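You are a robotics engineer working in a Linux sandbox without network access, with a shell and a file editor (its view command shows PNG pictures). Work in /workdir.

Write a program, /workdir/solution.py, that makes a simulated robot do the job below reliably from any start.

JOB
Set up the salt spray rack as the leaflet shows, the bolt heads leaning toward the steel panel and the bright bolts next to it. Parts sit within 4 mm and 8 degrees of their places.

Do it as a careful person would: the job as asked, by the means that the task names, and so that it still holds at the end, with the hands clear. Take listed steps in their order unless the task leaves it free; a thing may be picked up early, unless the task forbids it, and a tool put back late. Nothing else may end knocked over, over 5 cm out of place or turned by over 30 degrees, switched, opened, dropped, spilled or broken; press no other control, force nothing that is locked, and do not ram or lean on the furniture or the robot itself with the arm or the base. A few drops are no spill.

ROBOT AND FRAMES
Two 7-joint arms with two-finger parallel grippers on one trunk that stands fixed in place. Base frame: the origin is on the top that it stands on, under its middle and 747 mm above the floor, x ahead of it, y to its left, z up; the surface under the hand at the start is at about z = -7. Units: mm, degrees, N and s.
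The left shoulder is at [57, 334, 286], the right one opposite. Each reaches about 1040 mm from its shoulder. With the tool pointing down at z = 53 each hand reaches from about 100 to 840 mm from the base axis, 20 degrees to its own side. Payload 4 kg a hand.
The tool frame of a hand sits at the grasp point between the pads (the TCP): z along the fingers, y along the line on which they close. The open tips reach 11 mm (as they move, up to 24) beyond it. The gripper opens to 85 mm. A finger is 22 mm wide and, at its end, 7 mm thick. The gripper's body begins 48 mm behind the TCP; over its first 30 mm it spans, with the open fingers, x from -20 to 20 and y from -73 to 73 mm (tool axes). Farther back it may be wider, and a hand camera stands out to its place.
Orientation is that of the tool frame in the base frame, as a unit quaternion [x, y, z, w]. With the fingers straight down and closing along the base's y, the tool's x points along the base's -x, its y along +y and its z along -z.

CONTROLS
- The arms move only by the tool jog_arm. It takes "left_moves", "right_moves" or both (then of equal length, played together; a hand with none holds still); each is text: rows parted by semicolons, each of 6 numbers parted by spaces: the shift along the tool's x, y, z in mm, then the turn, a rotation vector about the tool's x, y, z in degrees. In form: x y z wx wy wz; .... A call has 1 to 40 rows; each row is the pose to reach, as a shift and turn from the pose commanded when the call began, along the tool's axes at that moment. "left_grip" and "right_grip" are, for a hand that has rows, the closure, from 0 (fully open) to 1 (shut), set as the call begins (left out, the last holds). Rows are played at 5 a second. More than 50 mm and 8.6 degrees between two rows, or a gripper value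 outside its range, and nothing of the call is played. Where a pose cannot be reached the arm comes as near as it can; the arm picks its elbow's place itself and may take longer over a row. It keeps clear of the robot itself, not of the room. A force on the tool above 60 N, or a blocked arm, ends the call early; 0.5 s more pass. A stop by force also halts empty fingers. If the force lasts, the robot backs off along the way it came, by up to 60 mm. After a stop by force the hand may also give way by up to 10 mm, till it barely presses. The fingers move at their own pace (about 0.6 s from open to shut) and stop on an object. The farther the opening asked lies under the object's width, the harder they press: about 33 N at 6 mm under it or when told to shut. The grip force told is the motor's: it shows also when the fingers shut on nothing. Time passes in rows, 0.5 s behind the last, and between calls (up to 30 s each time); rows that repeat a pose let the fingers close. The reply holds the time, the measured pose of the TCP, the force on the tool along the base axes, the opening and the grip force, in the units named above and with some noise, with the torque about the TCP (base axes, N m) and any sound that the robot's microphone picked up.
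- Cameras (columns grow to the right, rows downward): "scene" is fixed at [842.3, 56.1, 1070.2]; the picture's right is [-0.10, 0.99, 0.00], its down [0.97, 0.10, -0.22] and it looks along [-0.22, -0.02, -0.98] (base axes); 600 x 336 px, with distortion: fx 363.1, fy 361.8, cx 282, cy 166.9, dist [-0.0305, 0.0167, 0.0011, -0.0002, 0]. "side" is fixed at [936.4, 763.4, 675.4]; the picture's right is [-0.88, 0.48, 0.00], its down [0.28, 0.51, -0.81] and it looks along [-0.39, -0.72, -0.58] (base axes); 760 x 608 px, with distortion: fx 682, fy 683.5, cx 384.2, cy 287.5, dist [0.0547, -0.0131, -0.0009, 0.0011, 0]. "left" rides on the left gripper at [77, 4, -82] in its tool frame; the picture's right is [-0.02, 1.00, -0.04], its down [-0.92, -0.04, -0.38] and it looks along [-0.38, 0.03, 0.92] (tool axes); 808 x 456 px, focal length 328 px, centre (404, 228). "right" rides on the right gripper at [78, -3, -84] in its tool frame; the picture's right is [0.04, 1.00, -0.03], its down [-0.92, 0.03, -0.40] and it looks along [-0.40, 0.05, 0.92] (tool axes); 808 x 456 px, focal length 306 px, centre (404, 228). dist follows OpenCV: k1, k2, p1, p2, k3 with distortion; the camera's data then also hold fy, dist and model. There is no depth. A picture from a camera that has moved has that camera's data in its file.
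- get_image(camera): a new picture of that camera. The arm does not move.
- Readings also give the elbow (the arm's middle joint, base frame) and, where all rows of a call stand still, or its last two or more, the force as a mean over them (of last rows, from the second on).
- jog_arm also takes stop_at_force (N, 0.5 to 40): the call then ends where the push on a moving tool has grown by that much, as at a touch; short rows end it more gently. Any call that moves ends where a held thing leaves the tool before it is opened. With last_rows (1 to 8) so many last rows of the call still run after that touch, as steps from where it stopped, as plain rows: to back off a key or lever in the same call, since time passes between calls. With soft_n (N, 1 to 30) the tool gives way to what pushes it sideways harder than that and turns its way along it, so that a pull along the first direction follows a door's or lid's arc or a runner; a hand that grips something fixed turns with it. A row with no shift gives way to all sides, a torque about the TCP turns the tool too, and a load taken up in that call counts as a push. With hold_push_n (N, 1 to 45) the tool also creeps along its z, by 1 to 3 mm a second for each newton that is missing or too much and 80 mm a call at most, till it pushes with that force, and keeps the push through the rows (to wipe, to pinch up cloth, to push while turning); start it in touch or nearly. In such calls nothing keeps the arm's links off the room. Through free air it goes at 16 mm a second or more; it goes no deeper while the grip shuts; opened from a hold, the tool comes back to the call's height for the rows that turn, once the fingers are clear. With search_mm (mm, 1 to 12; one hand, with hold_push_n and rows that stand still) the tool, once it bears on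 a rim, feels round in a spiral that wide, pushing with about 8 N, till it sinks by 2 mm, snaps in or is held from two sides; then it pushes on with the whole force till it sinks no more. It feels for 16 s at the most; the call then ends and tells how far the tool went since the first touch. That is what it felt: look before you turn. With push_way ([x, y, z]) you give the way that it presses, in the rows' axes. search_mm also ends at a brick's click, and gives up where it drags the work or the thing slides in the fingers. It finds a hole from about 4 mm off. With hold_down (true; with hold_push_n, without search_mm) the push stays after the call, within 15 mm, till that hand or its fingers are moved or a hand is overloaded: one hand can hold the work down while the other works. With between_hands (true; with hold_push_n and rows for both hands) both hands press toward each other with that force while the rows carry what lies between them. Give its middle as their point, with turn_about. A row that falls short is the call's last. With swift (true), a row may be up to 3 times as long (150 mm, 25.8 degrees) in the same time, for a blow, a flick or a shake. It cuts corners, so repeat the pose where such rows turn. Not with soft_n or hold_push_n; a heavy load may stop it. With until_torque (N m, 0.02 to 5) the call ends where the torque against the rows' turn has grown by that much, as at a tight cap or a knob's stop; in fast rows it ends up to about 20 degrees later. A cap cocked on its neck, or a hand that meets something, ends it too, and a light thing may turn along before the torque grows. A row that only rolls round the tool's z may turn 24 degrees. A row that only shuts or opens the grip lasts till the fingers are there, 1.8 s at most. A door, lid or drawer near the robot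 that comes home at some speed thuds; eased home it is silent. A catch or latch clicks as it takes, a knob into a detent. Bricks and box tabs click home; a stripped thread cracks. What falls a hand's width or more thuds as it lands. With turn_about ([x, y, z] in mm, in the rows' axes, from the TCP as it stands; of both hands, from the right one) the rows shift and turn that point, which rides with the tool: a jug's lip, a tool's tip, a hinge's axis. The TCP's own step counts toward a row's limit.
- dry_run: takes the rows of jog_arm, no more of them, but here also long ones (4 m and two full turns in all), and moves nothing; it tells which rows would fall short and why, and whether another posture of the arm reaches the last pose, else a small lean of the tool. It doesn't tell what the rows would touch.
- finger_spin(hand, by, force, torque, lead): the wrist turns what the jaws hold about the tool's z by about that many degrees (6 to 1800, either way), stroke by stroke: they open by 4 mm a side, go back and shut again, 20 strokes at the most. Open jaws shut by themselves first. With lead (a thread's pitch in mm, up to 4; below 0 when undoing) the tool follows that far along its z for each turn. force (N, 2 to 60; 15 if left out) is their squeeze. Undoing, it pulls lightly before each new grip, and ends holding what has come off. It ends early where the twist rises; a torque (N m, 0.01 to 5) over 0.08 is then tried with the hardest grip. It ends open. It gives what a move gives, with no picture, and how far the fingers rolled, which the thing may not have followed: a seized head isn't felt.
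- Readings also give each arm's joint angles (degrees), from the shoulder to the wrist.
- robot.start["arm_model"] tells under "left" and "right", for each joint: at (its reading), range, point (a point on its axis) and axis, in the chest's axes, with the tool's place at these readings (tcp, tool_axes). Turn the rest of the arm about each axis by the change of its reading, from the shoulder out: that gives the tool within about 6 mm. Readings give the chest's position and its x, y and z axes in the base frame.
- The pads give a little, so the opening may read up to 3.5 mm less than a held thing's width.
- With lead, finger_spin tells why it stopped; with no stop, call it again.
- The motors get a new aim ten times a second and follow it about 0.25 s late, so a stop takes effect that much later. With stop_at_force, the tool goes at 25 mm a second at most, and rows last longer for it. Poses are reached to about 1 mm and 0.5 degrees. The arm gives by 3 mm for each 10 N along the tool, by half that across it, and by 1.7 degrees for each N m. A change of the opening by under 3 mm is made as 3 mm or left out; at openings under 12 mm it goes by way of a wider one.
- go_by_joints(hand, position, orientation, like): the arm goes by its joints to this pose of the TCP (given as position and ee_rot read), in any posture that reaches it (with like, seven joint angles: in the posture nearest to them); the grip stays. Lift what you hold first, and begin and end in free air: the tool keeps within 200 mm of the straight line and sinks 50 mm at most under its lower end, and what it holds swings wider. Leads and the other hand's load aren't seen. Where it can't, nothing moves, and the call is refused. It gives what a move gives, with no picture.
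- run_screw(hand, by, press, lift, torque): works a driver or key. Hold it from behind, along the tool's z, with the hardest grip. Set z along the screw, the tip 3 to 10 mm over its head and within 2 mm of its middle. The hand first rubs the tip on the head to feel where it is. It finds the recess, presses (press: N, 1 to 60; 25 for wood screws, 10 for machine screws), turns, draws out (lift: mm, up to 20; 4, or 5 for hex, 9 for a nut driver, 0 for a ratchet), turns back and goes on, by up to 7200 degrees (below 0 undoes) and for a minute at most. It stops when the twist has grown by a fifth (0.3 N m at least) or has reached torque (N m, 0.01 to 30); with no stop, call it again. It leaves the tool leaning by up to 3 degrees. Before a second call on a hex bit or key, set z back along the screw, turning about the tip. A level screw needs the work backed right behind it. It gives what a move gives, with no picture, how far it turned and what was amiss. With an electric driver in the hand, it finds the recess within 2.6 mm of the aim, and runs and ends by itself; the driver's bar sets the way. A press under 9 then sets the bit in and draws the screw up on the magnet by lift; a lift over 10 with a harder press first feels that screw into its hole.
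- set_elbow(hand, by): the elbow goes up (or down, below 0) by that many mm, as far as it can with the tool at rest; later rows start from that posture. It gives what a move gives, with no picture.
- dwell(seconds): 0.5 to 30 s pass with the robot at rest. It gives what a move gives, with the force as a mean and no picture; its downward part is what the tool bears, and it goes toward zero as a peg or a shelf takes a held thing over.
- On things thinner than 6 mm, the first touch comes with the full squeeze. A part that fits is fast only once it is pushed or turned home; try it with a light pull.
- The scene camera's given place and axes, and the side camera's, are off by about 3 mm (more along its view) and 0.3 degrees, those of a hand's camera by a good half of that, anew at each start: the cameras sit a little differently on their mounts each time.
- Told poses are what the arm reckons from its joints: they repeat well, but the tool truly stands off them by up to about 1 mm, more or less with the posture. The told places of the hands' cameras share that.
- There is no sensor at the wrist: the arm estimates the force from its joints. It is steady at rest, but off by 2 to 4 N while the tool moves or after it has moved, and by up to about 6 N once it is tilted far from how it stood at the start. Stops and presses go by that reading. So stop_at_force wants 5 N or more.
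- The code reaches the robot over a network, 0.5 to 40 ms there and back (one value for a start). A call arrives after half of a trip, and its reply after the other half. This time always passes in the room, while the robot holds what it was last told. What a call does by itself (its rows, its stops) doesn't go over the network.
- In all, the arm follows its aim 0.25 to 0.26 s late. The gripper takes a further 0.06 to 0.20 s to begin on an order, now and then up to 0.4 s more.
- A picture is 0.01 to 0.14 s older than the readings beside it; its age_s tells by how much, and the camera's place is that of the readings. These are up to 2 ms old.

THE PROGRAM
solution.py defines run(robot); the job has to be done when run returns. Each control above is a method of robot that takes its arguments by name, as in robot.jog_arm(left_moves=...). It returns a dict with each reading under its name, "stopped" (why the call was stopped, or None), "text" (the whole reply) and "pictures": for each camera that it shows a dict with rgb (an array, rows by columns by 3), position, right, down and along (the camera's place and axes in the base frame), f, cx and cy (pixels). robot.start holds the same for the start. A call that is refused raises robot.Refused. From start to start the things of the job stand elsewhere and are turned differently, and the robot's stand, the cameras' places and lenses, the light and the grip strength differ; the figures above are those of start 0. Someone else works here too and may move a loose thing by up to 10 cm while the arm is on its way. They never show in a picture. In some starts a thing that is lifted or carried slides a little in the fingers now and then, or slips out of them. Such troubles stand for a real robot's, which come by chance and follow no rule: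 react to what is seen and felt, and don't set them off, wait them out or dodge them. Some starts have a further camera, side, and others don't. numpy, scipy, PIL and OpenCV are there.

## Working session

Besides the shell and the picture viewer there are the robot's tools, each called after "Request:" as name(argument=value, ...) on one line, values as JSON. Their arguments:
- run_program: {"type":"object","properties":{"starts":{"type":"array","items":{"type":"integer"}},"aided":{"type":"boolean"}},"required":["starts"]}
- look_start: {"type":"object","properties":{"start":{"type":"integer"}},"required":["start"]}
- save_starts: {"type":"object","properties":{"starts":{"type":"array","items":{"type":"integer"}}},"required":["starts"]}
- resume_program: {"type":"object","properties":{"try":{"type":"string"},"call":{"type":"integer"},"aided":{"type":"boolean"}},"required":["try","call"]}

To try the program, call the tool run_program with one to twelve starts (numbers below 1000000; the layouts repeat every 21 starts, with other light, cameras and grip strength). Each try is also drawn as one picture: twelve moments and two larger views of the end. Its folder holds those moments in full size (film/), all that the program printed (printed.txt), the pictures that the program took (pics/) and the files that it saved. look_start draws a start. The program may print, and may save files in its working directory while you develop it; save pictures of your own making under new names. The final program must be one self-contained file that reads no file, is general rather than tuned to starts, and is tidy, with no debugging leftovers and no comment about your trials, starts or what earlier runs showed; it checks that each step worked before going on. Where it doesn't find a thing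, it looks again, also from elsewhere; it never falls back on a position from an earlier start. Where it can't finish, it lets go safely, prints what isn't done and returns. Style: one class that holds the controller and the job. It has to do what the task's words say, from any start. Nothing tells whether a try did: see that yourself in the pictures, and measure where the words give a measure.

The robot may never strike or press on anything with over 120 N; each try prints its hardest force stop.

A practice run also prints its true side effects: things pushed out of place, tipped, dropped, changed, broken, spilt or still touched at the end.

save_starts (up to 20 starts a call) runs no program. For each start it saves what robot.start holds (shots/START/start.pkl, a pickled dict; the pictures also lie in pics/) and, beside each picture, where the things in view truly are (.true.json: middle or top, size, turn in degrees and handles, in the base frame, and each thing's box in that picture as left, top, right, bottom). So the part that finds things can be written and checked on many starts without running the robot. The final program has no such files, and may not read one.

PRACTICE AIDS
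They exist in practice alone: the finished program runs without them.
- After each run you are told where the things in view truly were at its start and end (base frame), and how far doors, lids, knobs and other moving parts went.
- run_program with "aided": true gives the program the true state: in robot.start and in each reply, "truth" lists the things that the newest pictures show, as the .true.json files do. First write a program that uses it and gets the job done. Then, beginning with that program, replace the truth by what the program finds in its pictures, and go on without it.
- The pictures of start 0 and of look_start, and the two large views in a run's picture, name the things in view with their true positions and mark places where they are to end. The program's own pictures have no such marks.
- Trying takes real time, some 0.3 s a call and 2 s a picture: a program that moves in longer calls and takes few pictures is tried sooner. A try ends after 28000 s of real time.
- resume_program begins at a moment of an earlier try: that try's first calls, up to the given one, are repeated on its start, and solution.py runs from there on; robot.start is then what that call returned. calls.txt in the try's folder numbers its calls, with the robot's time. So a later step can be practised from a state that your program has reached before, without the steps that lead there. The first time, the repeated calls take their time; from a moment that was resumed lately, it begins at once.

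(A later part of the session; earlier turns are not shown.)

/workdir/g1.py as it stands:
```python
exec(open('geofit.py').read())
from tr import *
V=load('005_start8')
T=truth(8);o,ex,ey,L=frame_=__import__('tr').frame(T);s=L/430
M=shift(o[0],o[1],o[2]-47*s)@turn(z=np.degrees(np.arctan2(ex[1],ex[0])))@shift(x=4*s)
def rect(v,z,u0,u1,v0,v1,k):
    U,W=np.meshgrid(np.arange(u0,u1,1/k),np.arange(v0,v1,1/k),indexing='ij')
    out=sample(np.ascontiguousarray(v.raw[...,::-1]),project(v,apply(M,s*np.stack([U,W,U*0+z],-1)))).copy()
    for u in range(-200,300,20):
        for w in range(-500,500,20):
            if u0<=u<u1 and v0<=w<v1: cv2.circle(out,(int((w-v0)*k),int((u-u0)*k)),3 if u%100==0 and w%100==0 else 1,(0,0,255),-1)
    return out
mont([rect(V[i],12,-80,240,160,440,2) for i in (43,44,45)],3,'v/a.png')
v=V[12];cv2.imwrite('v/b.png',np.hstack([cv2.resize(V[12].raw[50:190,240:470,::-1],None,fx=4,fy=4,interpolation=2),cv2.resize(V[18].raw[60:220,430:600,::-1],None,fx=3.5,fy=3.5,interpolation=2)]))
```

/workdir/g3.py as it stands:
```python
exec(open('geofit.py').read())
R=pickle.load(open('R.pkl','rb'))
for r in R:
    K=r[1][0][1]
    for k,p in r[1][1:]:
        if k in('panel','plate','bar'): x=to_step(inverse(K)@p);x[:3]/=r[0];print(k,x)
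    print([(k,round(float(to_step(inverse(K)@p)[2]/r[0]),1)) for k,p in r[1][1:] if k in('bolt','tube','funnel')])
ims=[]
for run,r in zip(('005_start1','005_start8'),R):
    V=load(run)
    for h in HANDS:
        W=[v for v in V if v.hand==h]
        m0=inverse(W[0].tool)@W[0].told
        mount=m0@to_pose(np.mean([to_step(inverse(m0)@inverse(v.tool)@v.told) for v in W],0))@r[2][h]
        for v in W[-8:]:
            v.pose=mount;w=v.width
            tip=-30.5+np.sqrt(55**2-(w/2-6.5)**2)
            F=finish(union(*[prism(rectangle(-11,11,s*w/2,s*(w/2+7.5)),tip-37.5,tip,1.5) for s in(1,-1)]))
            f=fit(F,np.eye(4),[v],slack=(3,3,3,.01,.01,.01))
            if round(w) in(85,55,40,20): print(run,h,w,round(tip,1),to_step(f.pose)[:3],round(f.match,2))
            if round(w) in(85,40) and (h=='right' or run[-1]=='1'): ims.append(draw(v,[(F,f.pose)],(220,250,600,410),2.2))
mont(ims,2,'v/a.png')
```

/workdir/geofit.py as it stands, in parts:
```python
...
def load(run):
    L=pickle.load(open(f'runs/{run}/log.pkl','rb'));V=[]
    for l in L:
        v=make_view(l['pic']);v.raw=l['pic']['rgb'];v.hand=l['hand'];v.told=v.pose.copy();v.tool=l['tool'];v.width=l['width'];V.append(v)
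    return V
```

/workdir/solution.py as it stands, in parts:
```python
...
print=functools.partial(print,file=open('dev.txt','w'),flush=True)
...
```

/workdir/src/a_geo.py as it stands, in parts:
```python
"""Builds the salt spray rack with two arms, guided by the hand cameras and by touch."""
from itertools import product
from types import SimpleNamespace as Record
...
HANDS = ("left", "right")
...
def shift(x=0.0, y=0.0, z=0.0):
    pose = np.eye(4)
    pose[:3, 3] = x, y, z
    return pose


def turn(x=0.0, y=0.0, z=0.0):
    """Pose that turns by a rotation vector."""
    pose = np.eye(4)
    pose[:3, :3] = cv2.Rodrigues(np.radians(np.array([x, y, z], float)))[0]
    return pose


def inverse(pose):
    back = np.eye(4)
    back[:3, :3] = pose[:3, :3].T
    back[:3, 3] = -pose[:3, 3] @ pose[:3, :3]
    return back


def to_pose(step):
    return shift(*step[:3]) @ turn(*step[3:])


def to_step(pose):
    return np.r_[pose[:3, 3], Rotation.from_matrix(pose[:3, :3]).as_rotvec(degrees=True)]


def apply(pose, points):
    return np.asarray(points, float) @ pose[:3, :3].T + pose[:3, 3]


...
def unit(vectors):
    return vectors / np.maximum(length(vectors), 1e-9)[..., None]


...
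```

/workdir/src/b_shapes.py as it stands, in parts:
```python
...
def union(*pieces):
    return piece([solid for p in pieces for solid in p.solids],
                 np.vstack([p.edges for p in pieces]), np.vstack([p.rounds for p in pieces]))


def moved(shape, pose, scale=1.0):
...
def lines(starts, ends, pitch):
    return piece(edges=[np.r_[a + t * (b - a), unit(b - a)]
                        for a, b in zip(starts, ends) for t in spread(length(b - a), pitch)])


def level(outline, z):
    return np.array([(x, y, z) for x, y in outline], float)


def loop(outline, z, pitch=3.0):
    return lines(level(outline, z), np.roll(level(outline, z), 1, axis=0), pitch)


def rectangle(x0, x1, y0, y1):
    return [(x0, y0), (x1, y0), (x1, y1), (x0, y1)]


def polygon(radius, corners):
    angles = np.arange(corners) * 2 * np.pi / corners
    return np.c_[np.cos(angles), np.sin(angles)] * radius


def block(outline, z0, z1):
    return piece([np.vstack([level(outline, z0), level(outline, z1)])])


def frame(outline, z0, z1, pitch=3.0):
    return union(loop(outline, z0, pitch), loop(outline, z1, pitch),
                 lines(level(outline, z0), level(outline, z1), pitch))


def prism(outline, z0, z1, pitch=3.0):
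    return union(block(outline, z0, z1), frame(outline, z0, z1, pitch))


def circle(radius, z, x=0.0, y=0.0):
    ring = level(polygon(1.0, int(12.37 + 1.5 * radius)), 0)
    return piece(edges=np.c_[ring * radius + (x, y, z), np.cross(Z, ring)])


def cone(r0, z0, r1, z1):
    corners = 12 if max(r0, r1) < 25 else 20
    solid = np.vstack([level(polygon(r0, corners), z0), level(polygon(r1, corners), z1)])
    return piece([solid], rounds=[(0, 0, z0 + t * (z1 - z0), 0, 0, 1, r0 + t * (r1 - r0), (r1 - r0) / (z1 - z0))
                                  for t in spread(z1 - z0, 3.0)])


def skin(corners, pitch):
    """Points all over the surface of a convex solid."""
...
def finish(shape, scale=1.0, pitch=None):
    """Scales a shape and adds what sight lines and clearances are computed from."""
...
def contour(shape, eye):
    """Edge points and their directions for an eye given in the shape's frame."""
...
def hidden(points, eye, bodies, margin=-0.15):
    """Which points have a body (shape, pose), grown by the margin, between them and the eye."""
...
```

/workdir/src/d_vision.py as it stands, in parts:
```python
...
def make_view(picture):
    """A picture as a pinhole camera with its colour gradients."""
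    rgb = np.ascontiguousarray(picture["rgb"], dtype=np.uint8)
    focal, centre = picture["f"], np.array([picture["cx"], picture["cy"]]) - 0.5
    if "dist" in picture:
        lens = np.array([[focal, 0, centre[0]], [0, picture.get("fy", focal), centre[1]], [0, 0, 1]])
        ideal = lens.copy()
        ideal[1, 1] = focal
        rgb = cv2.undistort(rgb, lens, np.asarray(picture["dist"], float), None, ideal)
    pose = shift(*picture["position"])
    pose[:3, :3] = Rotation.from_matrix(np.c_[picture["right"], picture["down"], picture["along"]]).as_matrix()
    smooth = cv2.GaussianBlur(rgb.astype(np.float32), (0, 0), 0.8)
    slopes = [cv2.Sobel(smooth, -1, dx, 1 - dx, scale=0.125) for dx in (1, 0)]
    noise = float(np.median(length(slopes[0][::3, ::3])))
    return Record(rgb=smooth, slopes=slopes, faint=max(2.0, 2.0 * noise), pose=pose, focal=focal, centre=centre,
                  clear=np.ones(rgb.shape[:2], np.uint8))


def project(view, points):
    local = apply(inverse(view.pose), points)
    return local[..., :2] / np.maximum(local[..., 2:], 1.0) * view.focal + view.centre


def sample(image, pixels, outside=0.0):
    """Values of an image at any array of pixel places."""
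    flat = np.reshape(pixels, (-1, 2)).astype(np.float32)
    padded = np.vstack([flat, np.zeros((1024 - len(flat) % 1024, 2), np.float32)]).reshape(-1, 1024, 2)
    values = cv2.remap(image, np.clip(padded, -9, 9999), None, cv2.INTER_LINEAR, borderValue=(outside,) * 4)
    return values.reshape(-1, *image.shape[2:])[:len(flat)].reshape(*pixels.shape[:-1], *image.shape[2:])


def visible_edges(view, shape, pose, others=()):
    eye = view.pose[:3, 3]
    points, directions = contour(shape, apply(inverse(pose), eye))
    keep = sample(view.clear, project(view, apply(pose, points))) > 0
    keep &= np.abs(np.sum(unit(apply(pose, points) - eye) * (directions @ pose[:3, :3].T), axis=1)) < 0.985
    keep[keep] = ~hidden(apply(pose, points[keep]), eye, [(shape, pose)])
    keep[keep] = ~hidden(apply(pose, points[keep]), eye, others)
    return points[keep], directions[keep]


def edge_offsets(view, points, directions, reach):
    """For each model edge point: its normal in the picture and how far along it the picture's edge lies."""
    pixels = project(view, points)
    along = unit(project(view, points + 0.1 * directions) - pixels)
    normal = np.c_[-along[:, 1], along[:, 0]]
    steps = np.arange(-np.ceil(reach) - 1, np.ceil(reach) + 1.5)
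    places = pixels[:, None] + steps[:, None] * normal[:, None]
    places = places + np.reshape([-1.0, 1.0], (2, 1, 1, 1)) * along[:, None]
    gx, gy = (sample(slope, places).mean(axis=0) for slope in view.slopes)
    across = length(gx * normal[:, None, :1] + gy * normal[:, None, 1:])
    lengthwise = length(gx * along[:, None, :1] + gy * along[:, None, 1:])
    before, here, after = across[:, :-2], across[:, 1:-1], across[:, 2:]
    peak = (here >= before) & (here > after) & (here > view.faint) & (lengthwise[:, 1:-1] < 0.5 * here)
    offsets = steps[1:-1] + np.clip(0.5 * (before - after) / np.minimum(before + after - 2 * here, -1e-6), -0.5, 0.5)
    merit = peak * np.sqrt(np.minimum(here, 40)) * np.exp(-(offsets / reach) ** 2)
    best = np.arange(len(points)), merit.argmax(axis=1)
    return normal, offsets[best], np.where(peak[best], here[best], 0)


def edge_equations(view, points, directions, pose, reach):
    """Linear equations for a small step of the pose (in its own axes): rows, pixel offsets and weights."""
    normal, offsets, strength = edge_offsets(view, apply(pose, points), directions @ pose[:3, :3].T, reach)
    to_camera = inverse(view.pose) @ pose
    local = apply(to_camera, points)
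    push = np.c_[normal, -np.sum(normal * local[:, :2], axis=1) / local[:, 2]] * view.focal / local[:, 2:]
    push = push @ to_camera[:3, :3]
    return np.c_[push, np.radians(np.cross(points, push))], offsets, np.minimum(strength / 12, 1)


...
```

View /workdir/v/b.png

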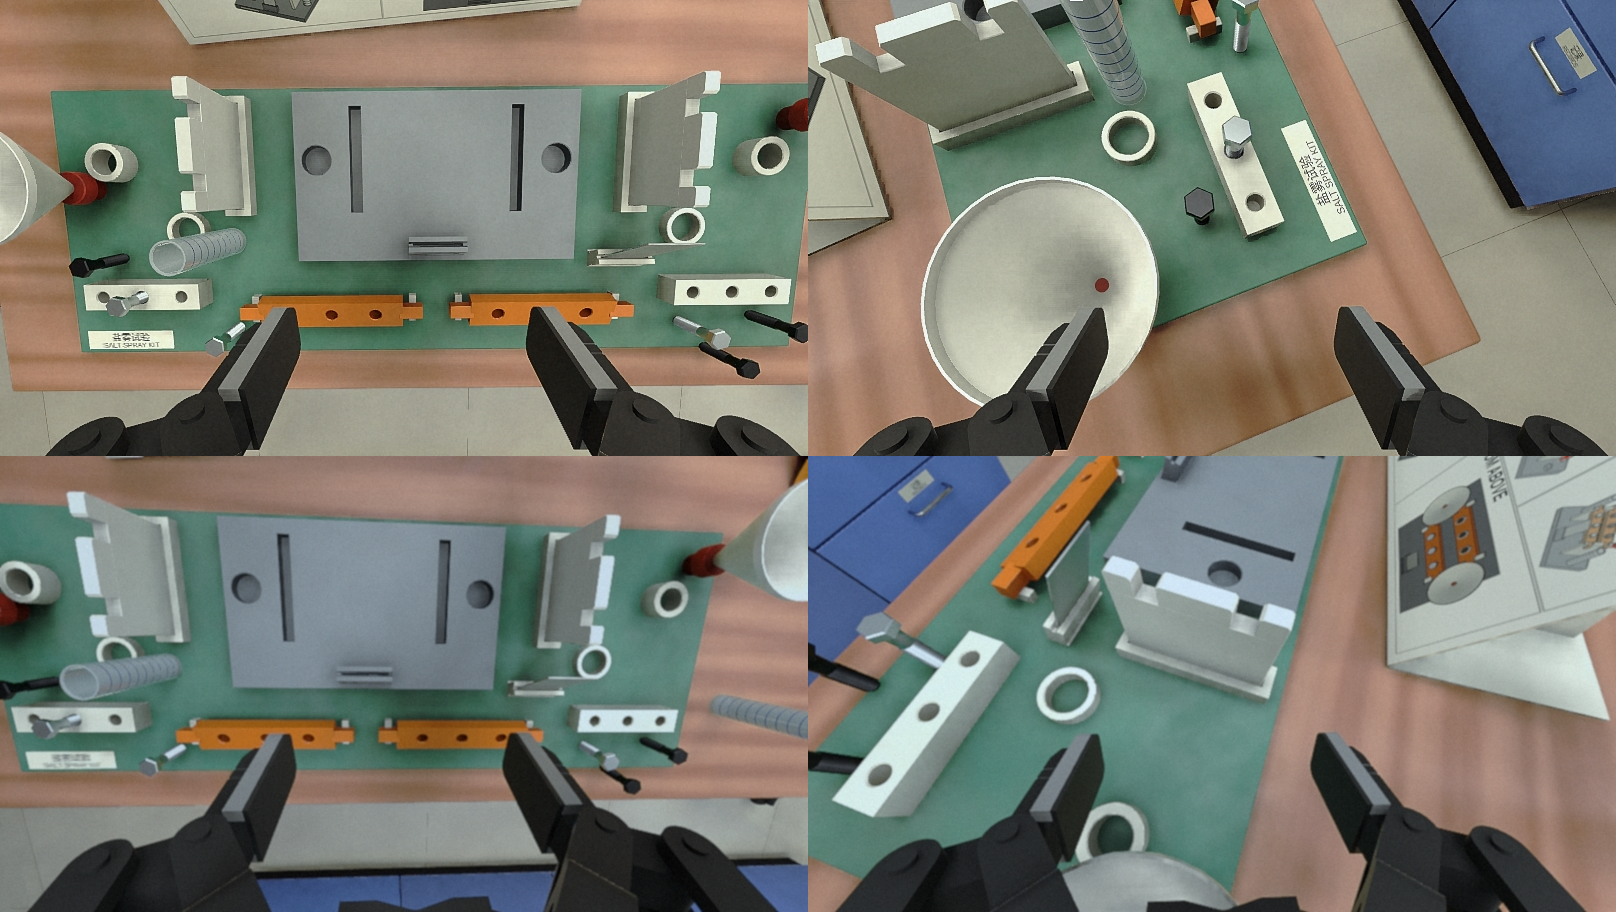

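View /workdir/runs/006_start1/pics/003_right.png

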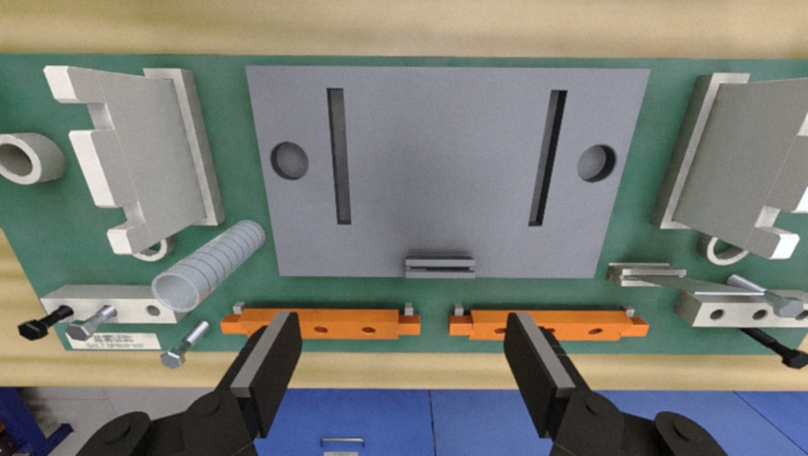

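```bash
cd /workdir && grep -A14 fine runs/005_start8/dev.txt | cut -c1-150 | head -32; echo; cut -c1-170 runs/006_start1/dev.txt | head -70; sed -n '/^def run/,$p' runs/006_start1/solution.py; python3 -c "
import pickle
s=pickle.load(open('shots/0/start.pkl','rb'))
print(list(s.keys()))
print(s['arm_model']['right'])
print({k:v for k,v in s['pictures']['left'].items() if k!='rgb'})"
```

```text
fine
right 1 None [-0.33 -0.72 -0.01  0.   -0.   -0.11] [21.1, 42.3, -44.2, 80.7, 29.9, 69.4, 105.8] [565.  68. 109.] [0.6, 1.0, 1.0] 85.2
right 1 None [ 0.91  0.56 -0.01  0.   -0.   -0.11] [20.9, 42.3, -44.3, 80.7, 29.9, 69.4, 106.0] [565.  68. 109.] [0.7, 0.3, 1.0] 85.2
right 1 None [-0.72 -0.58 -0.01  0.   -0.   -0.11] [21.1, 42.2, -44.2, 80.8, 29.9, 69.4, 105.7] [565.  68. 109.] [0.5, 1.0, 0.7] 85.2
right 1 None [ 0.31  0.62 -0.41  0.   -0.   -0.11] [20.9, 42.3, -44.3, 80.8, 29.9, 69.4, 105.9] [565.  68. 109.] [0.7, 0.2, 0.8] 85.2
right 1 None [-0.75 -0.08  0.19  0.   -0.   -0.11] [21.0, 42.3, -44.2, 81.0, 30.0, 69.1, 105.7] [564.  68. 109.] [0.7, -0.1, 0.9] 85.2
right 1 None [ 0.97 -0.05  0.3  -0.    0.    0.46] [21.0, 42.6, -44.2, 80.9, 30.2, 69.0, 106.2] [563.  68. 109.] [1.2, 0.4, 1.5] 85.2
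right 1 None [ 0.08 -0.29 -0.41  0.   -0.   -0.11] [21.1, 42.8, -43.9, 81.6, 30.4, 68.1, 105.4] [561.  67. 109.] [0.8, 1.3, 1.4] 85.2
right 1 None [-0.42  0.23  0.19  0.   -0.   -0.11] [21.2, 43.4, -43.6, 82.6, 30.8, 66.7, 105.0] [558.  66. 109.] [0.5, 0.1, 0.8] 85.2
right 1 None [-0.32 -0.16 -0.91  0.   -0.   -0.11] [21.5, 44.8, -42.7, 84.1, 31.9, 64.0, 104.1] [551.  63. 108.] [1.3, 0.4, 1.3] 85.2
right 1 None [ 0.08 -0.08  0.69  0.12  0.11 -0.11] [21.5, 44.7, -42.8, 84.0, 31.9, 64.1, 104.1] [551.  63. 108.] [0.9, -0.1, 0.8] 85.2
right 1 None [ 0.05  0.65 -0.31  0.11 -0.    0.57] [21.4, 44.7, -42.9, 84.2, 32.0, 64.0, 104.5] [551.  63. 108.] [1.4, 1.6, 0.5] 85.2
right 1 None [-0.34 -0.26  0.69  0.01  0.11 -0.11] [21.5, 44.7, -42.7, 84.0, 31.9, 64.2, 104.1] [551.  63. 108.] [0.1, 0.3, 0.2] 85.2
right 1 None [ 0.97 -0.19 -0.31  0.01  0.11 -0.11] [21.5, 44.8, -42.7, 84.1, 31.9, 64.0, 104.1] [551.  63. 108.] [1.2, -0.3, 1.3] 85.2
right 17 None [ 0.31  0.87  0.   -0.   -0.   -0.1 ] [-44.3, 0.0, -19.9, 107.9, 0.0, 72.0, 144.3] [439.  75. 120.] [0.7, 0.6, 1.2] 85.2
--
fine
left 1 None [-0.42 -0.63 -0.87 -0.01 -0.11  0.11] [2.7, 42.9, -61.8, 92.5, 40.0, 69.0, 112.8] [512.  63. 124.] [0.6, -0.1, 1.2] 85.2
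left 1 None [-0.36  0.98  0.22 -0.01 -0.11  0.11] [2.9, 42.9, -61.8, 92.3, 39.9, 69.1, 112.8] [512.  63. 124.] [0.4, -0.7, 0.1] 85.2
left 1 None [ 0.53 -0.13  0.22 -0.01 -0.12 -0.58] [2.7, 43.0, -61.9, 92.2, 40.0, 69.2, 113.4] [512.  63. 124.] [-0.4, -0.8, -0.7] 85.2
left 1 None [-0.65  0.1   0.13  0.02  0.46 -0.  ] [2.8, 42.6, -61.8, 92.9, 40.2, 68.5, 112.5] [512.  63. 124.] [0.5, -1.0, 1.2] 85.2
left 1 None [ 0.62 -0.24  0.22 -0.01 -0.11  0.  ] [2.8, 43.1, -61.7, 92.4, 40.0, 68.9, 112.9] [512.  62. 124.] [-0.1, -0.7, 2.6] 85.2
left 1 None [-0.38 -0.06 -0.67 -0.   -0.   -0.11] [2.9, 43.2, -61.5, 92.8, 40.2, 68.4, 112.6] [511.  62. 124.] [-0.1, -1.2, 2.3] 85.2
left 1 None [-0.22 -0.3  -0.27 -0.01 -0.11 -0.11] [3.0, 43.5, -61.2, 93.2, 40.6, 67.9, 112.4] [509.  61. 124.] [1.7, -0.5, 2.2] 85.2
left 1 None [ 0.61  0.36  0.32 -0.   -0.11  0.57] [3.1, 44.7, -61.3, 93.7, 41.9, 67.1, 110.9] [505.  60. 123.] [0.6, -0.2, 1.8] 85.2
left 1 None [-0.55  0.55  0.22 -0.    0.    0.  ] [3.7, 46.0, -60.0, 95.5, 43.6, 64.5, 109.9] [498.  57. 122.] [1.0, -0.4, -0.2] 85.2
left 1 None [ 0.72 -0.86  0.63 -0.    0.    0.  ] [3.5, 46.0, -60.0, 95.5, 43.6, 64.5, 110.1] [498.  57. 122.] [0.4, -0.2, -0.8] 85.2
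left 1 None [-0.05  0.54 -0.58 -0.    0.    0.  ] [3.7, 46.1, -59.9, 95.6, 43.7, 64.3, 109.8] [498.  57. 122.] [1.2, -0.3, -0.1] 85.2
left 1 None [-0.66  0.46  0.32 -0.    0.    0.  ] [3.7, 46.0, -60.0, 95.6, 43.6, 64.4, 109.9] [498.  57. 122.] [1.1, -0.3, -1.4] 85.2
left 1 None [ 0.42 -0.75  0.33 -0.    0.    0.  ] [3.5, 45.9, -60.0, 95.7, 43.6, 64.4, 110.0] [497.  57. 122.] [0.9, -0.5, -1.5] 85.2

right 8 None [-0.65 -0.4  -0.2   0.23  0.12  0.14] [18.5, 44.1, -43.5, 81.0, 31.3, 67.1, 115.8] [564.  66. 120.] [0.7, 0.1, 0.9] 85.2
right 1 None [ 0.64 -0.06  0.1  -0.34 -0.01  0.14] [18.8, 44.3, -43.3, 80.5, 31.4, 67.8, 115.8] [564.  66. 120.] [0.1, -0.6, 1.0] 85.2
0 0 0 0 0 0 {} [451.5, 23.9, 164.0] [-0.016, 1.0, -0.003, 0.0] [ 0.  -0.2 -0.5] 3.8
0 0 0 0 0 0 {} [451.5, 23.9, 163.9] [-0.016, 1.0, -0.003, 0.0] [-0.   0.   0.1] 4.5
0 0 0 0 0 0 {} [451.5, 23.9, 163.9] [-0.016, 1.0, -0.003, 0.0] [0. 0. 0.] 5.2
[451.5, 23.9, 163.9]
[451.5, 23.9, 163.9]
0.2 0 0 0 0 0 {} [451.5, 23.9, 163.9] [-0.016, 1.0, -0.003, 0.0] [0. 0. 0.] 8.9
0.2 0 0 0 0 0 {} [451.5, 23.9, 163.9] [-0.016, 1.0, -0.003, 0.0] [0. 0. 0.] 9.7
0.2 0 0 0 0 0 {} [451.5, 23.9, 163.9] [-0.016, 1.0, -0.003, 0.0] [0. 0. 0.] 10.4
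0.2 0 0 0 0 0 {} [450.6, 24.1, 163.9] [-0.016, 1.0, -0.003, 0.0] [ 0.9  0.2 -0. ] 11.1
0.2 0 0 0 0 0 {} [450.6, 24.1, 163.9] [-0.016, 1.0, -0.003, 0.0] [0. 0. 0.] 11.8
0.2 0 0 0 0 0 {} [450.6, 24.1, 163.9] [-0.016, 1.0, -0.003, 0.0] [0. 0. 0.] 12.5
0.2 0 0 0 0 0 {} [450.6, 24.1, 163.9] [-0.016, 1.0, -0.003, 0.0] [0. 0. 0.] 13.2
0.2 0 0 0 0 0 {} [450.6, 24.1, 163.9] [-0.016, 1.0, -0.003, 0.0] [0. 0. 0.] 13.9
[450.6, 24.1, 163.9]
[450.6, 24.1, 163.9]
-0.2 0 0 0 0 0 {} [450.6, 24.1, 163.9] [-0.016, 1.0, -0.003, 0.0] [0. 0. 0.] 17.7
-0.2 0 0 0 0 0 {} [450.6, 24.1, 163.9] [-0.016, 1.0, -0.003, 0.0] [0. 0. 0.] 18.4
-0.2 0 0 0 0 0 {} [450.6, 24.1, 163.9] [-0.016, 1.0, -0.003, 0.0] [0. 0. 0.] 19.1
-0.2 0 0 0 0 0 {} [450.6, 24.1, 163.9] [-0.016, 1.0, -0.003, 0.0] [0. 0. 0.] 19.8
-0.2 0 0 0 0 0 {} [450.6, 24.1, 163.9] [-0.016, 1.0, -0.003, 0.0] [0. 0. 0.] 20.5
-0.2 0 0 0 0 0 {} [451.6, 23.8, 163.8] [-0.016, 1.0, -0.003, 0.0] [-1.  -0.3  0.1] 21.2
0 0.05 0 0 0 0 {} [451.5, 23.9, 163.7] [-0.016, 1.0, -0.003, 0.0] [0.1 0.1 0.1] 22.0
0 0.05 0 0 0 0 {} [451.5, 23.9, 163.8] [-0.016, 1.0, -0.003, 0.0] [ 0.  -0.  -0.1] 22.7
0 0.05 0 0 0 0 {} [451.5, 23.9, 163.8] [-0.016, 1.0, -0.003, 0.0] [0. 0. 0.] 23.4
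0 0.05 0 0 0 0 {} [451.5, 23.9, 163.8] [-0.016, 1.0, -0.003, 0.0] [0. 0. 0.] 24.1
0 0 2 0 0 0 {} [451.3, 23.8, 161.6] [-0.016, 1.0, -0.003, 0.0] [ 0.2 -0.1  2.2] 24.8
0 0 2 0 0 0 {} [451.3, 23.9, 159.9] [-0.016, 1.0, -0.003, 0.0] [-0.   0.1  1.7] 25.5
0 0 2 0 0 0 {} [450.6, 23.9, 157.8] [-0.016, 1.0, -0.003, 0.0] [0.7 0.  2.1] 26.2
0 0 2 0 0 0 {} [450.9, 23.9, 156.0] [-0.016, 1.0, -0.003, 0.0] [-0.3  0.   1.8] 27.0
0 0 2 0 0 0 {} [450.9, 23.9, 153.8] [-0.016, 1.0, -0.003, 0.0] [-0.   0.   2.2] 27.7
 0 -2 0 0 0;0 0 -2 0 0 0 {} [451.0, 23.8, 155.6] [-0.016, 1.0, -0.003, 0.0] [-0.1 -0.1 -1.8] 28.8
 0 -2 0 0 0;0 0 -2 0 0 0 {} [451.0, 23.7, 157.7] [-0.016, 1.0, -0.003, 0.0] [ 0.  -0.1 -2.1] 29.9
 0 -2 0 0 0;0 0 -2 0 0 0 {} [450.9, 23.8, 159.9] [-0.016, 1.0, -0.003, 0.0] [ 0.1  0.1 -2.2] 31.0
 0 -2 0 0 0;0 0 -2 0 0 0 {} [450.8, 23.5, 161.8] [-0.016, 1.0, -0.003, 0.0] [ 0.1 -0.3 -1.9] 32.1
0 0 3 0 0 0 {'stop_at_force': 6} [450.9, 23.3, 158.2] [-0.016, 1.0, -0.003, 0.0] [-0.1 -0.2  3.6] 32.9
0 0 3 0 0 0 {'stop_at_force': 6} [451.0, 23.8, 156.2] [-0.016, 1.0, -0.003, 0.0] [-0.1  0.5  2. ] 33.6
0 0 3 0 0 0 {'stop_at_force': 6} [450.9, 24.0, 152.9] [-0.016, 1.0, -0.003, 0.0] [0.1 0.2 3.3] 34.3
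0 0 3 0 0 0 {'stop_at_force': 6} [450.5, 23.5, 149.6] [-0.016, 1.0, -0.003, 0.0] [ 0.4 -0.5  3.3] 35.0
0 0 -30 0 0 0 {} [450.9, 23.9, 180.5] [-0.015, 1.0, -0.002, 0.001] [ -0.4   0.2 -30.9] 35.7
0 0 30 0 0 0 {} [450.5, 23.8, 149.8] [-0.016, 1.0, -0.003, 0.0] [ 0.5  0.  30.7] 36.4
0 0 -30 0 0 0 {} [450.6, 23.7, 180.0] [-0.015, 1.0, -0.002, 0.001] [ -0.1  -0.3 -30.2] 37.1
0 0 30 0 0 0 {} [450.3, 24.3, 150.2] [-0.016, 1.0, -0.003, 0.0] [ 0.3  0.7 29.8] 37.9
0 0 -30 0 0 0 {} [450.6, 24.2, 179.9] [-0.015, 1.0, -0.002, 0.001] [ -0.3  -0.3 -29.7] 38.6
0 0 30 0 0 0 {} [451.0, 24.0, 150.1] [-0.016, 1.0, -0.003, 0.0] [-0.3 -0.1 29.8] 39.3
def run(robot):
    np.set_printoptions(suppress=True)
    a=A(robot)
    P=sorted([np.array(t['centre']) for t in robot.start['truth'] if 'plate' in t['name']],key=lambda p:p[1])
    o=(P[0]+P[1])/2;o[2]-=45; e=P[1]-P[0]; yaw=np.degrees(np.arctan2(-e[0],e[1]))
    M=shift(*o)@turn(z=yaw)
    def view(h,target,dist,yw,pitch,roll=0):
        R=M@turn(z=yw)@FINGERS_DOWN@turn(x=roll)@turn(y=pitch)
        cam=np.array([77,0,-83.]); al=np.array([-.2,0,.98])
        T=placed(R,apply(M,target)-R[:3,:3]@(cam+dist*al))
        d,j6,j7=posture(h,T)
        if d>728 or d<300 or j6>115 or abs(j7)>174: print('skip',target,yw,pitch,d,j6,j7);return
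        a.go(h,T,over=200); a.go(h,T); a.pic(h)

    h='right'
    view(h,[20,-30,20],230,0,0)
    def j(rows,**k):
        p0=a.pose(h)
        a.st=robot.jog_arm(right_moves=rows,**k)
        print(rows[-24:],k,a.st['right_position'],a.st['right_ee_rot'],to_step(inverse(p0)@a.pose(h))[:3].round(1),a.st['t'])
    for i in range(3): j('0 0 0 0 0 0')
    for i in range(2): a.st=robot.dwell(seconds=1); print(a.st['right_position'])
    for i in range(8): j('0.2 0 0 0 0 0')
    for i in range(2): a.st=robot.dwell(seconds=1); print(a.st['right_position'])
    for i in range(6): j('-0.2 0 0 0 0 0')
    for i in range(4): j('0 0.05 0 0 0 0')
    for i in range(5): j('0 0 2 0 0 0')
    for i in range(4): j('0 0 -2 0 0 0;0 0 -2 0 0 0;0 0 -2 0 0 0')
    for i in range(4): j('0 0 3 0 0 0',stop_at_force=6)
    for i in range(3): j('0 0 -30 0 0 0');j('0 0 30 0 0 0')
['stopped', 'text', 't', 'left_position', 'left_ee_rot', 'left_ft_force', 'left_torque', 'left_grip_width', 'left_grip_force', 'left_joint angles', 'left_elbow', 'right_position', 'right_ee_rot', 'right_ft_force', 'right_torque', 'right_grip_width', 'right_grip_force', 'right_joint angles', 'right_elbow', 'chest position', 'chest axes', 'pictures', 'arm_model']
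{'at': [-21.86, 17.66, -56.68, 90.5, 14.89, 79.85, 143.7], 'range': [[-175.0, 175.0], [-126.0, 126.0], [-175.0, 175.0], [2.0, 145.0], [-175.0, 175.0], [-117.0, 117.0], [-175.0, 175.0]], 'point': [[60.0, -330.0, -128.3], [58.0, -335.0, 0.0], [114.9, -364.7, 200.5], [170.7, -383.3, 402.6], [332.9, -256.9, 367.7], [416.9, -195.2, 349.2], [416.9, -194.8, 181.8]], 'axis': [[0.0, 0.0, 1.0], [0.3724, 0.9281, 0.0], [-0.2816, 0.113, -0.9529], [-0.5345, 0.8063, 0.2535], [-0.7944, -0.5816, 0.1749], [-0.5907, 0.8069, 0.0006], [-0.0007, -0.0012, 1.0]], 'slides': [False, False, False, False, False, False, False], 'tcp': [417.0, -194.6, 39.7], 'tool_axes': [[-1.0, 0.0017, -0.0007], [0.0017, 1.0, 0.0012], [0.0007, 0.0012, -1.0]]}
{'position': array([327.3, 223.3, 399.5]), 'right': array([0.0218, 0.9991, 0.0378]), 'down': array([ 0.924 , -0.0346,  0.3808]), 'along': array([ 0.3818,  0.0267, -0.9239]), 'f': 328.4, 'cx': 404.0, 'cy': 228.0, 'age_s': 0.105}
```

```bash
cd /workdir && mkdir -p old && mv g1.py g3.py g4.py g5.py old/ && cp -r src old/src1 && cat > src/c_parts.py <<'EOF'


# ---------------------------------------------------------------- the kit, at its nominal size
# Kit frame: origin on the mat between the slots, x toward the panel's holder, y along the bars.

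SLOPE = 20.0
MAT = rectangle(-79.3, 219.3, -419.7, 419.7)
BASE = rectangle(-70, 108, -150, 150)
TABLE_LEVEL, BASE_LEVEL = -8.0, 17.8
PANEL_CLIP = shift(95.2, 0, BASE_LEVEL) @ turn(y=-SLOPE)
PANEL_STAND = shift(107.3, 205, 0.3) @ turn(y=-SLOPE)


def panel_holder(height):
    mouth = lines(level([(-3, -28), (3, -28)], height), level([(-3, 28), (3, 28)], height), 4)
    return union(prism(rectangle(-8, 8, -30, 30), -4, height, 4), mouth)


def ring(outer, inner, height):
    return union(cone(outer, 0, outer, height), circle(outer, 0), circle(outer, height), circle(inner, height))


def fixtures():
    pieces = [prism(BASE, 0, BASE_LEVEL, 6), moved(panel_holder(22), PANEL_CLIP), moved(panel_holder(20), PANEL_STAND)]
    for side in (1, -1):
        holes = [circle(6.4, 23.7, 0, y) for y in (-42.3, 0, 42.3)]
        pieces += [moved(loop(rectangle(-55.35, 55.35, -6.3, 6.3), BASE_LEVEL), shift(y=85 * side)),
                   circle(15.55, BASE_LEVEL, 0, 126.5 * side),
                   moved(prism(rectangle(-63, 63, -14, 14), 0, 13.6, 6), shift(-5, 215 * side)),
                   moved(union(prism(rectangle(-14.1, 14.1, -62, 62), 0, 23.7, 6), *holes), shift(145.1, 320 * side)),
                   moved(ring(21, 15.5, 11.6), shift(75, 275 * side)),
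                   moved(ring(20, 13.15, 19.6), shift(0, 350 * side))]
        pieces += [moved(prism(rectangle(-15, 15, -4, 4), 0, 9.7, 5), shift(165.1, y * side)) for y in (26, 204)]
    return union(*pieces)


def ground():
    return union(block(MAT, TABLE_LEVEL, 0), loop(MAT, 0, 12), block(rectangle(-900, 900, -900, 900), -60, TABLE_LEVEL))


def plate_shape():
    teeth = [[(a, 71.8), (a, 86.5), (a + 1.5, 88), (b - 1.5, 88), (b, 86.5), (b, 71.8)]
             for a, b in ((-55, -37.5), (-22.5, 22.5), (37.5, 55))]
    outline = [(-55, 0)] + sum(teeth, [])[1:-1] + [(55, 0)]
    solids = [block(face, -6, 6) for face in teeth + [rectangle(-55, 55, 0, 71.8), rectangle(-22.5, 22.5, 0, 80)]]
    return moved(union(frame(outline, -6, 6), *solids), turn(x=90))


def bar_shape():
    holes = [circle(6.35, z, 0, y) for y in (-48, 0, 48) for z in (-7, 7)]
    body = union(prism(rectangle(-16, 16, -78, 78), -7, 7, 4), *holes)
    tenons = [prism(rectangle(-6.9, 6.9, 78 * side, 100 * side), -6.9, 6.9) for side in (1, -1)]
    return union(moved(body, turn(y=SLOPE)), *tenons)


def bolt_shape():
    head = union(block(polygon(10.3, 6), 45, 51), frame(polygon(10.3, 6), 45, 51, 2.5))
    return union(cone(5.75, 1.5, 5.75, 45), circle(5.75, 1.5), cone(4.5, 0, 5.7, 1.5), moved(head, turn(z=30)))


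def tube_shape():
    return union(cone(15, 0, 15, 99.6), circle(15, 0), circle(15, 99.6), circle(13.6, 99.6))


def funnel_shape():
    profile = [(12.65, 1.5), (12.65, 15), (16.8, 15), (16.8, 27.8), (5.2, 27.8), (50.2, 100), (50.2, 105.8)]
    walls = [cone(*a, *b) for a, b in zip([(11, 0)] + profile, profile) if a[1] < b[1]]
    return union(*walls, *[circle(*corner) for corner in profile if corner != profile[1]])


def panel_shape():
    return prism(rectangle(-0.5, 0.5, -25.1, 25.1), 0, 80)


def leaflet_shape():
    return moved(prism([(96.5, 0), (-96.5, 265), (-96.5, 0)], -210, 210, 12), turn(x=90))


# ---------------------------------------------------------------- the gripper, in the tool frame

FULL_WIDTH = 85.0
GAZE = unit(np.array([-0.2, 0.0, 0.98]))


def fingertip(width):
    """How far the tips reach beyond the TCP at an opening."""
    return np.sqrt(55 ** 2 - (width / 2 - 6.5) ** 2) - 30.5


@lru_cache(maxsize=None)
def gripper(width):
    half, tip = width / 2, fingertip(width)
    back = [(half + 2, tip - 5), (half + 8, tip - 5), (half + 14, tip - 15), (half + 14, tip - 46), (half + 2, tip - 46)]
    link = [(half + 2, tip - 38), (half + 16, tip - 38), (half + 33, tip - 46), (half + 33, tip - 58), (66, -95),
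            (10, -95)]
    upright = turn(z=90) @ turn(x=90)
    finger = union(block(rectangle(-11, 11, half, half + 7.5), tip - 37.5, tip),
                   moved(block(back, -8, 8), upright), moved(block(link, -20, 20), upright))
    fingers = finish(union(finger, moved(finger, turn(z=180))), pitch=6)
    body = finish(union(block(rectangle(-32, 32, -44, 44), -142, -68), cone(47, -360, 47, -135),
                        block(rectangle(40, 95, -25, 25), -115, -70), block(rectangle(40, 95, -48, 48), -175, -140),
                        block(rectangle(-70, -30, -25, 25), -140, -95)), pitch=16)
    whole = finish(union(fingers, body))
    whole.skin, whole.fingers = np.vstack([fingers.skin, body.skin]), fingers
    whole.margin = np.clip(0.12 * (tip - 15 - whole.skin[:, 2]), 0, 20)
    return whole


def pad_marks(width):
    """Edges of the open pads that the hand's own camera sees sharply."""
    starts = [(11, 1.59, -25), (11, 6.81, -25), (11, 2, 8.49), (11, 2, -25.73), (-6, 0, 11.36), (-10.57, 0, -15)]
    ends = [(11, 1.59, 4), (11, 6.81, -10), (11, 6, 8.49), (11, 6, -25.73), (6, 0, 11.36), (-10.57, 0, 4)]
    marks = [lines((starts + Y * width / 2) * (1, side, 1), (ends + Y * width / 2) * (1, side, 1), 1.5)
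             for side in (1, -1)]
    return finish(union(*marks, block(rectangle(-32, 32, -44, 44), -142, -68)))
EOF
sed -i 's/^from itertools import product/from functools import lru_cache\nfrom itertools import product/' src/a_geo.py
python3 - <<'EOF'
s=open('/workdir/src/d_vision.py').read()
a=s.index('def visible_edges'); b=s.index('def edge_offsets'); c=s.index('def edge_equations')
head=s[:a].replace('''    return Record(rgb=smooth, slopes=slopes, faint=max(2.0, 2.0 * noise), pose=pose, focal=focal, centre=centre,
                  clear=np.ones(rgb.shape[:2], np.uint8))''','''    clear = np.zeros(rgb.shape[:2], np.uint8)
    clear[4:-4, 4:-4] = 1
    return Record(rgb=smooth, slopes=slopes, faint=max(2.0, 2.0 * noise), pose=pose, focal=focal, centre=centre,
                  clear=clear)''')
new=head+'''def silhouette(view, bodies, grow=0):
    """Mask of the pixels that bodies cover."""
    mask = np.zeros(view.clear.shape, np.uint8)
    for shape, pose in bodies:
        for solid in shape.solids:
            local = apply(inverse(view.pose) @ pose, solid)
            ahead, behind = local[local[:, 2] > 5], local[local[:, 2] <= 5]
            if len(ahead):
                spans = behind[:, None] - ahead
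                cut = np.vstack([ahead, (ahead + spans * (5 - ahead[:, 2:]) / spans[..., 2:]).reshape(-1, 3)])
                pixels = (cut[:, :2] / cut[:, 2:] * view.focal + view.centre).clip(-3e4, 3e4)
                cv2.fillConvexPoly(mask, cv2.convexHull(np.round(pixels).astype(np.int32)), 1)
    return cv2.dilate(mask, np.ones((2 * grow + 1,) * 2, np.uint8)) > 0


def visible_edges(view, bodies, others=()):
    """Edge points of bodies, and their directions, that nothing hides in a view."""
    eye, rows = view.pose[:3, 3], []
    for shape, pose in bodies:
        points, directions = contour(shape, apply(inverse(pose), eye))
        rows.append(np.c_[apply(pose, points), directions @ pose[:3, :3].T])
    points, directions = np.split(np.vstack(rows), 2, axis=1)
    keep = sample(view.clear, project(view, points)) > 0
    keep &= np.abs(np.sum(unit(points - eye) * directions, axis=1)) < 0.985
    keep[keep] = ~hidden(points[keep], eye, bodies)
    keep[keep] = ~hidden(points[keep], eye, others)
    return points[keep], directions[keep]


'''+s[b:c]+'''def edge_pulls(view, points, directions, reach):
    """For each edge point: pixels that it moves for each mm, pixels that it is off, and its weight."""
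    normal, offsets, strength = edge_offsets(view, points, directions, reach)
    local = apply(inverse(view.pose), points)
    rates = np.c_[normal, -np.sum(normal * local[:, :2], axis=1) / local[:, 2]] * view.focal / local[:, 2:]
    return rates @ view.pose[:3, :3].T, offsets, np.minimum(strength / 12, 1)


def levers(points, rates, pivot):
    """Pixels that each edge point moves for a shift along, and a turn about, the axes of a pivot."""
    rates = rates @ pivot[:3, :3]
    return np.c_[rates, np.radians(np.cross(apply(inverse(pivot), points), rates))]


def robust_step(rows, offsets, weights, slack, gone, softness):
    """Least squares step that discounts outliers and is drawn back by what has been gone so far."""
    stiffness = np.asarray(slack, float) ** -2
    step = np.zeros(len(gone))
    for scale in (2.0, 1.4, 1.0, 1.0):
        trust = weights / (1 + ((offsets - rows @ step) / (scale * softness)) ** 2) ** 2
        information = rows.T @ (rows * trust[:, None]) + np.diag(stiffness)
        step = np.linalg.solve(information, rows.T @ (trust * offsets) - stiffness * gone)
    return step


def fit(bodies, pivot, slack, views, others=(), reaches=(6, 4, 3, 2, 2)):
    """The motion that lays the edges of bodies on those in the pictures; slack is the doubt in the pivot's axes."""
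    gone = np.eye(4)
    for count, reach in enumerate(reaches):
        here = pivot @ gone
        if count % 2 == 0:
            carried = [(shape, here @ inverse(pivot) @ pose) for shape, pose in bodies]
            edges, back = [visible_edges(view, carried, others) for view in views], inverse(here)
        parts = []
        for view, (points, directions) in zip(views, edges):
            points = apply(here @ back, points)
            rates, offsets, weights = edge_pulls(view, points, directions @ (here @ back)[:3, :3].T, reach)
            parts.append((levers(points, rates, here), offsets, weights))
        step = robust_step(*(np.concatenate(column) for column in zip(*parts)), slack, to_step(gone), reach / 2)
        gone = gone @ to_pose(step)
    hits = np.array([np.sum((w > 0) & (np.abs(o - r @ step) < 1.0)) for r, o, w in parts])
    counts = np.array([len(o) for _, o, _ in parts])
    motion = pivot @ gone @ inverse(pivot)
    return Record(motion=motion, pose=motion @ bodies[0][1], step=to_step(gone), hits=hits, counts=counts,
                  match=hits.sum() / (counts.sum() + 5))


def fit_mount(mount, width, views):
    """Where a camera truly sits on its hand, from the open pads in its pictures."""
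    views = [Record(**{**vars(view), "pose": mount, "clear": np.ones_like(view.clear)}) for view in views]
    marks, slack = pad_marks(width), (3, 3, 3, 0.03, 0.03, 0.03)
    tries = [fit([(marks, shift(*offset))], np.eye(4), slack, views, reaches=(5, 3, 2, 2))
             for offset in [(0, 0, 0), *product((-2, 2), repeat=3)]]
    return inverse(max(tries, key=lambda found: found.match).pose) @ mount


def adjust(kit, scale, mounts, views, reaches):
    """Fits the kit's pose and size, the cameras' mounts and the arms' small errors to all pictures at once."""
    names = sorted({view.camera for view in views})
    slack = [20] * 3 + [5] * 3 + [0.05]
    for name in names:
        slack += [0.2] * 3 + [0.25] * 3 if name in HANDS else [4] * 3 + [0.35] * 3
    first = len(slack)
    slack += ([0.55] * 3 + [0.04] * 3) * len(views)
    gone, model = np.zeros(len(slack)), union(fixtures(), ground())
    for reach in reaches:
        parts, bodies = [], [(finish(model, scale), kit)]
        for k, view in enumerate(views):
            points, directions = visible_edges(view, bodies)
            rates, offsets, weights = edge_pulls(view, points, directions, reach)
            rows = np.zeros((len(points), len(slack)))
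            rows[:, :6] = levers(points, rates, kit)
            rows[:, 6] = np.sum(rates * (points - kit[:3, 3]), axis=1)
            for column in (7 + 6 * names.index(view.camera), first + 6 * k):
                rows[:, column:column + 6] = -levers(points, rates, view.carrier)
            parts.append((rows, offsets, 0.3 * weights))
        step = robust_step(*(np.concatenate(column) for column in zip(*parts)), slack, gone, reach / 2)
        gone[7:] += step[7:]
        kit, scale = kit @ to_pose(step[:6]), scale * (1 + step[6])
        for name, change in zip(names, step[7:first].reshape(-1, 6)):
            mounts[name] = to_pose(change) @ mounts[name]
        for view, change in zip(views, step[first:].reshape(-1, 6)):
            view.carrier = view.carrier @ to_pose(change)
            view.pose = view.carrier @ mounts[view.camera]
    return kit, scale


def find_mat(views):
    """Rough pose of the kit, from the green mat around the grey base, and how well it matches."""
    pitch, size = 6.0, 161
    floor = np.stack([*np.meshgrid(np.arange(-350, 1200, pitch), np.arange(-850, 850, pitch), indexing="ij")], -1)
    floor = np.dstack([floor, np.zeros(floor.shape[:2])])
    votes = 0
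    for view in views:
        red, green, blue = np.moveaxis(np.log(view.rgb + 8), 2, 0)
        is_mat = (green - red > 0.2) & (green - blue > 0)
        votes = votes + sample(((2.0 * is_mat - 1) * view.clear).astype(np.float32), project(view, floor))
    votes, best = np.tanh(votes), (0.0, None)
    for yaw in range(0, 360, 2):
        pattern = np.zeros((size, size), np.float32)
        for outline, value in ((rectangle(-110, 250, -450, 450), -1), (MAT, 1), (BASE, -1)):
            corners = apply(turn(z=yaw), level(outline, 0))[:, 1::-1] * 0.96 / pitch + size // 2
            cv2.fillConvexPoly(pattern, np.round(corners * 16).astype(np.int32), value, shift=4)
        scores = cv2.matchTemplate(votes, pattern, cv2.TM_CCORR) / np.abs(pattern).sum()
        i, j = np.unravel_index(scores.argmax(), scores.shape)
        if scores[i, j] > best[0]:
            best = scores[i, j], shift(*floor[i + size // 2, j + size // 2]) @ turn(z=yaw)
    return best
EOF
open('/workdir/src/d_vision.py','w').write(new) if 0 else None
EOF
```

```text
  File "<stdin>", line 37
    '''+s[b:c]+'''def edge_pulls(view, points, directions, reach):
               ^
SyntaxError: unterminated triple-quoted string literal (detected at line 144)
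bash: syntax error near unexpected token `'/workdir/src/d_vision.py','w''
bash: `open('/workdir/src/d_vision.py','w').write(new) if 0 else None'
```

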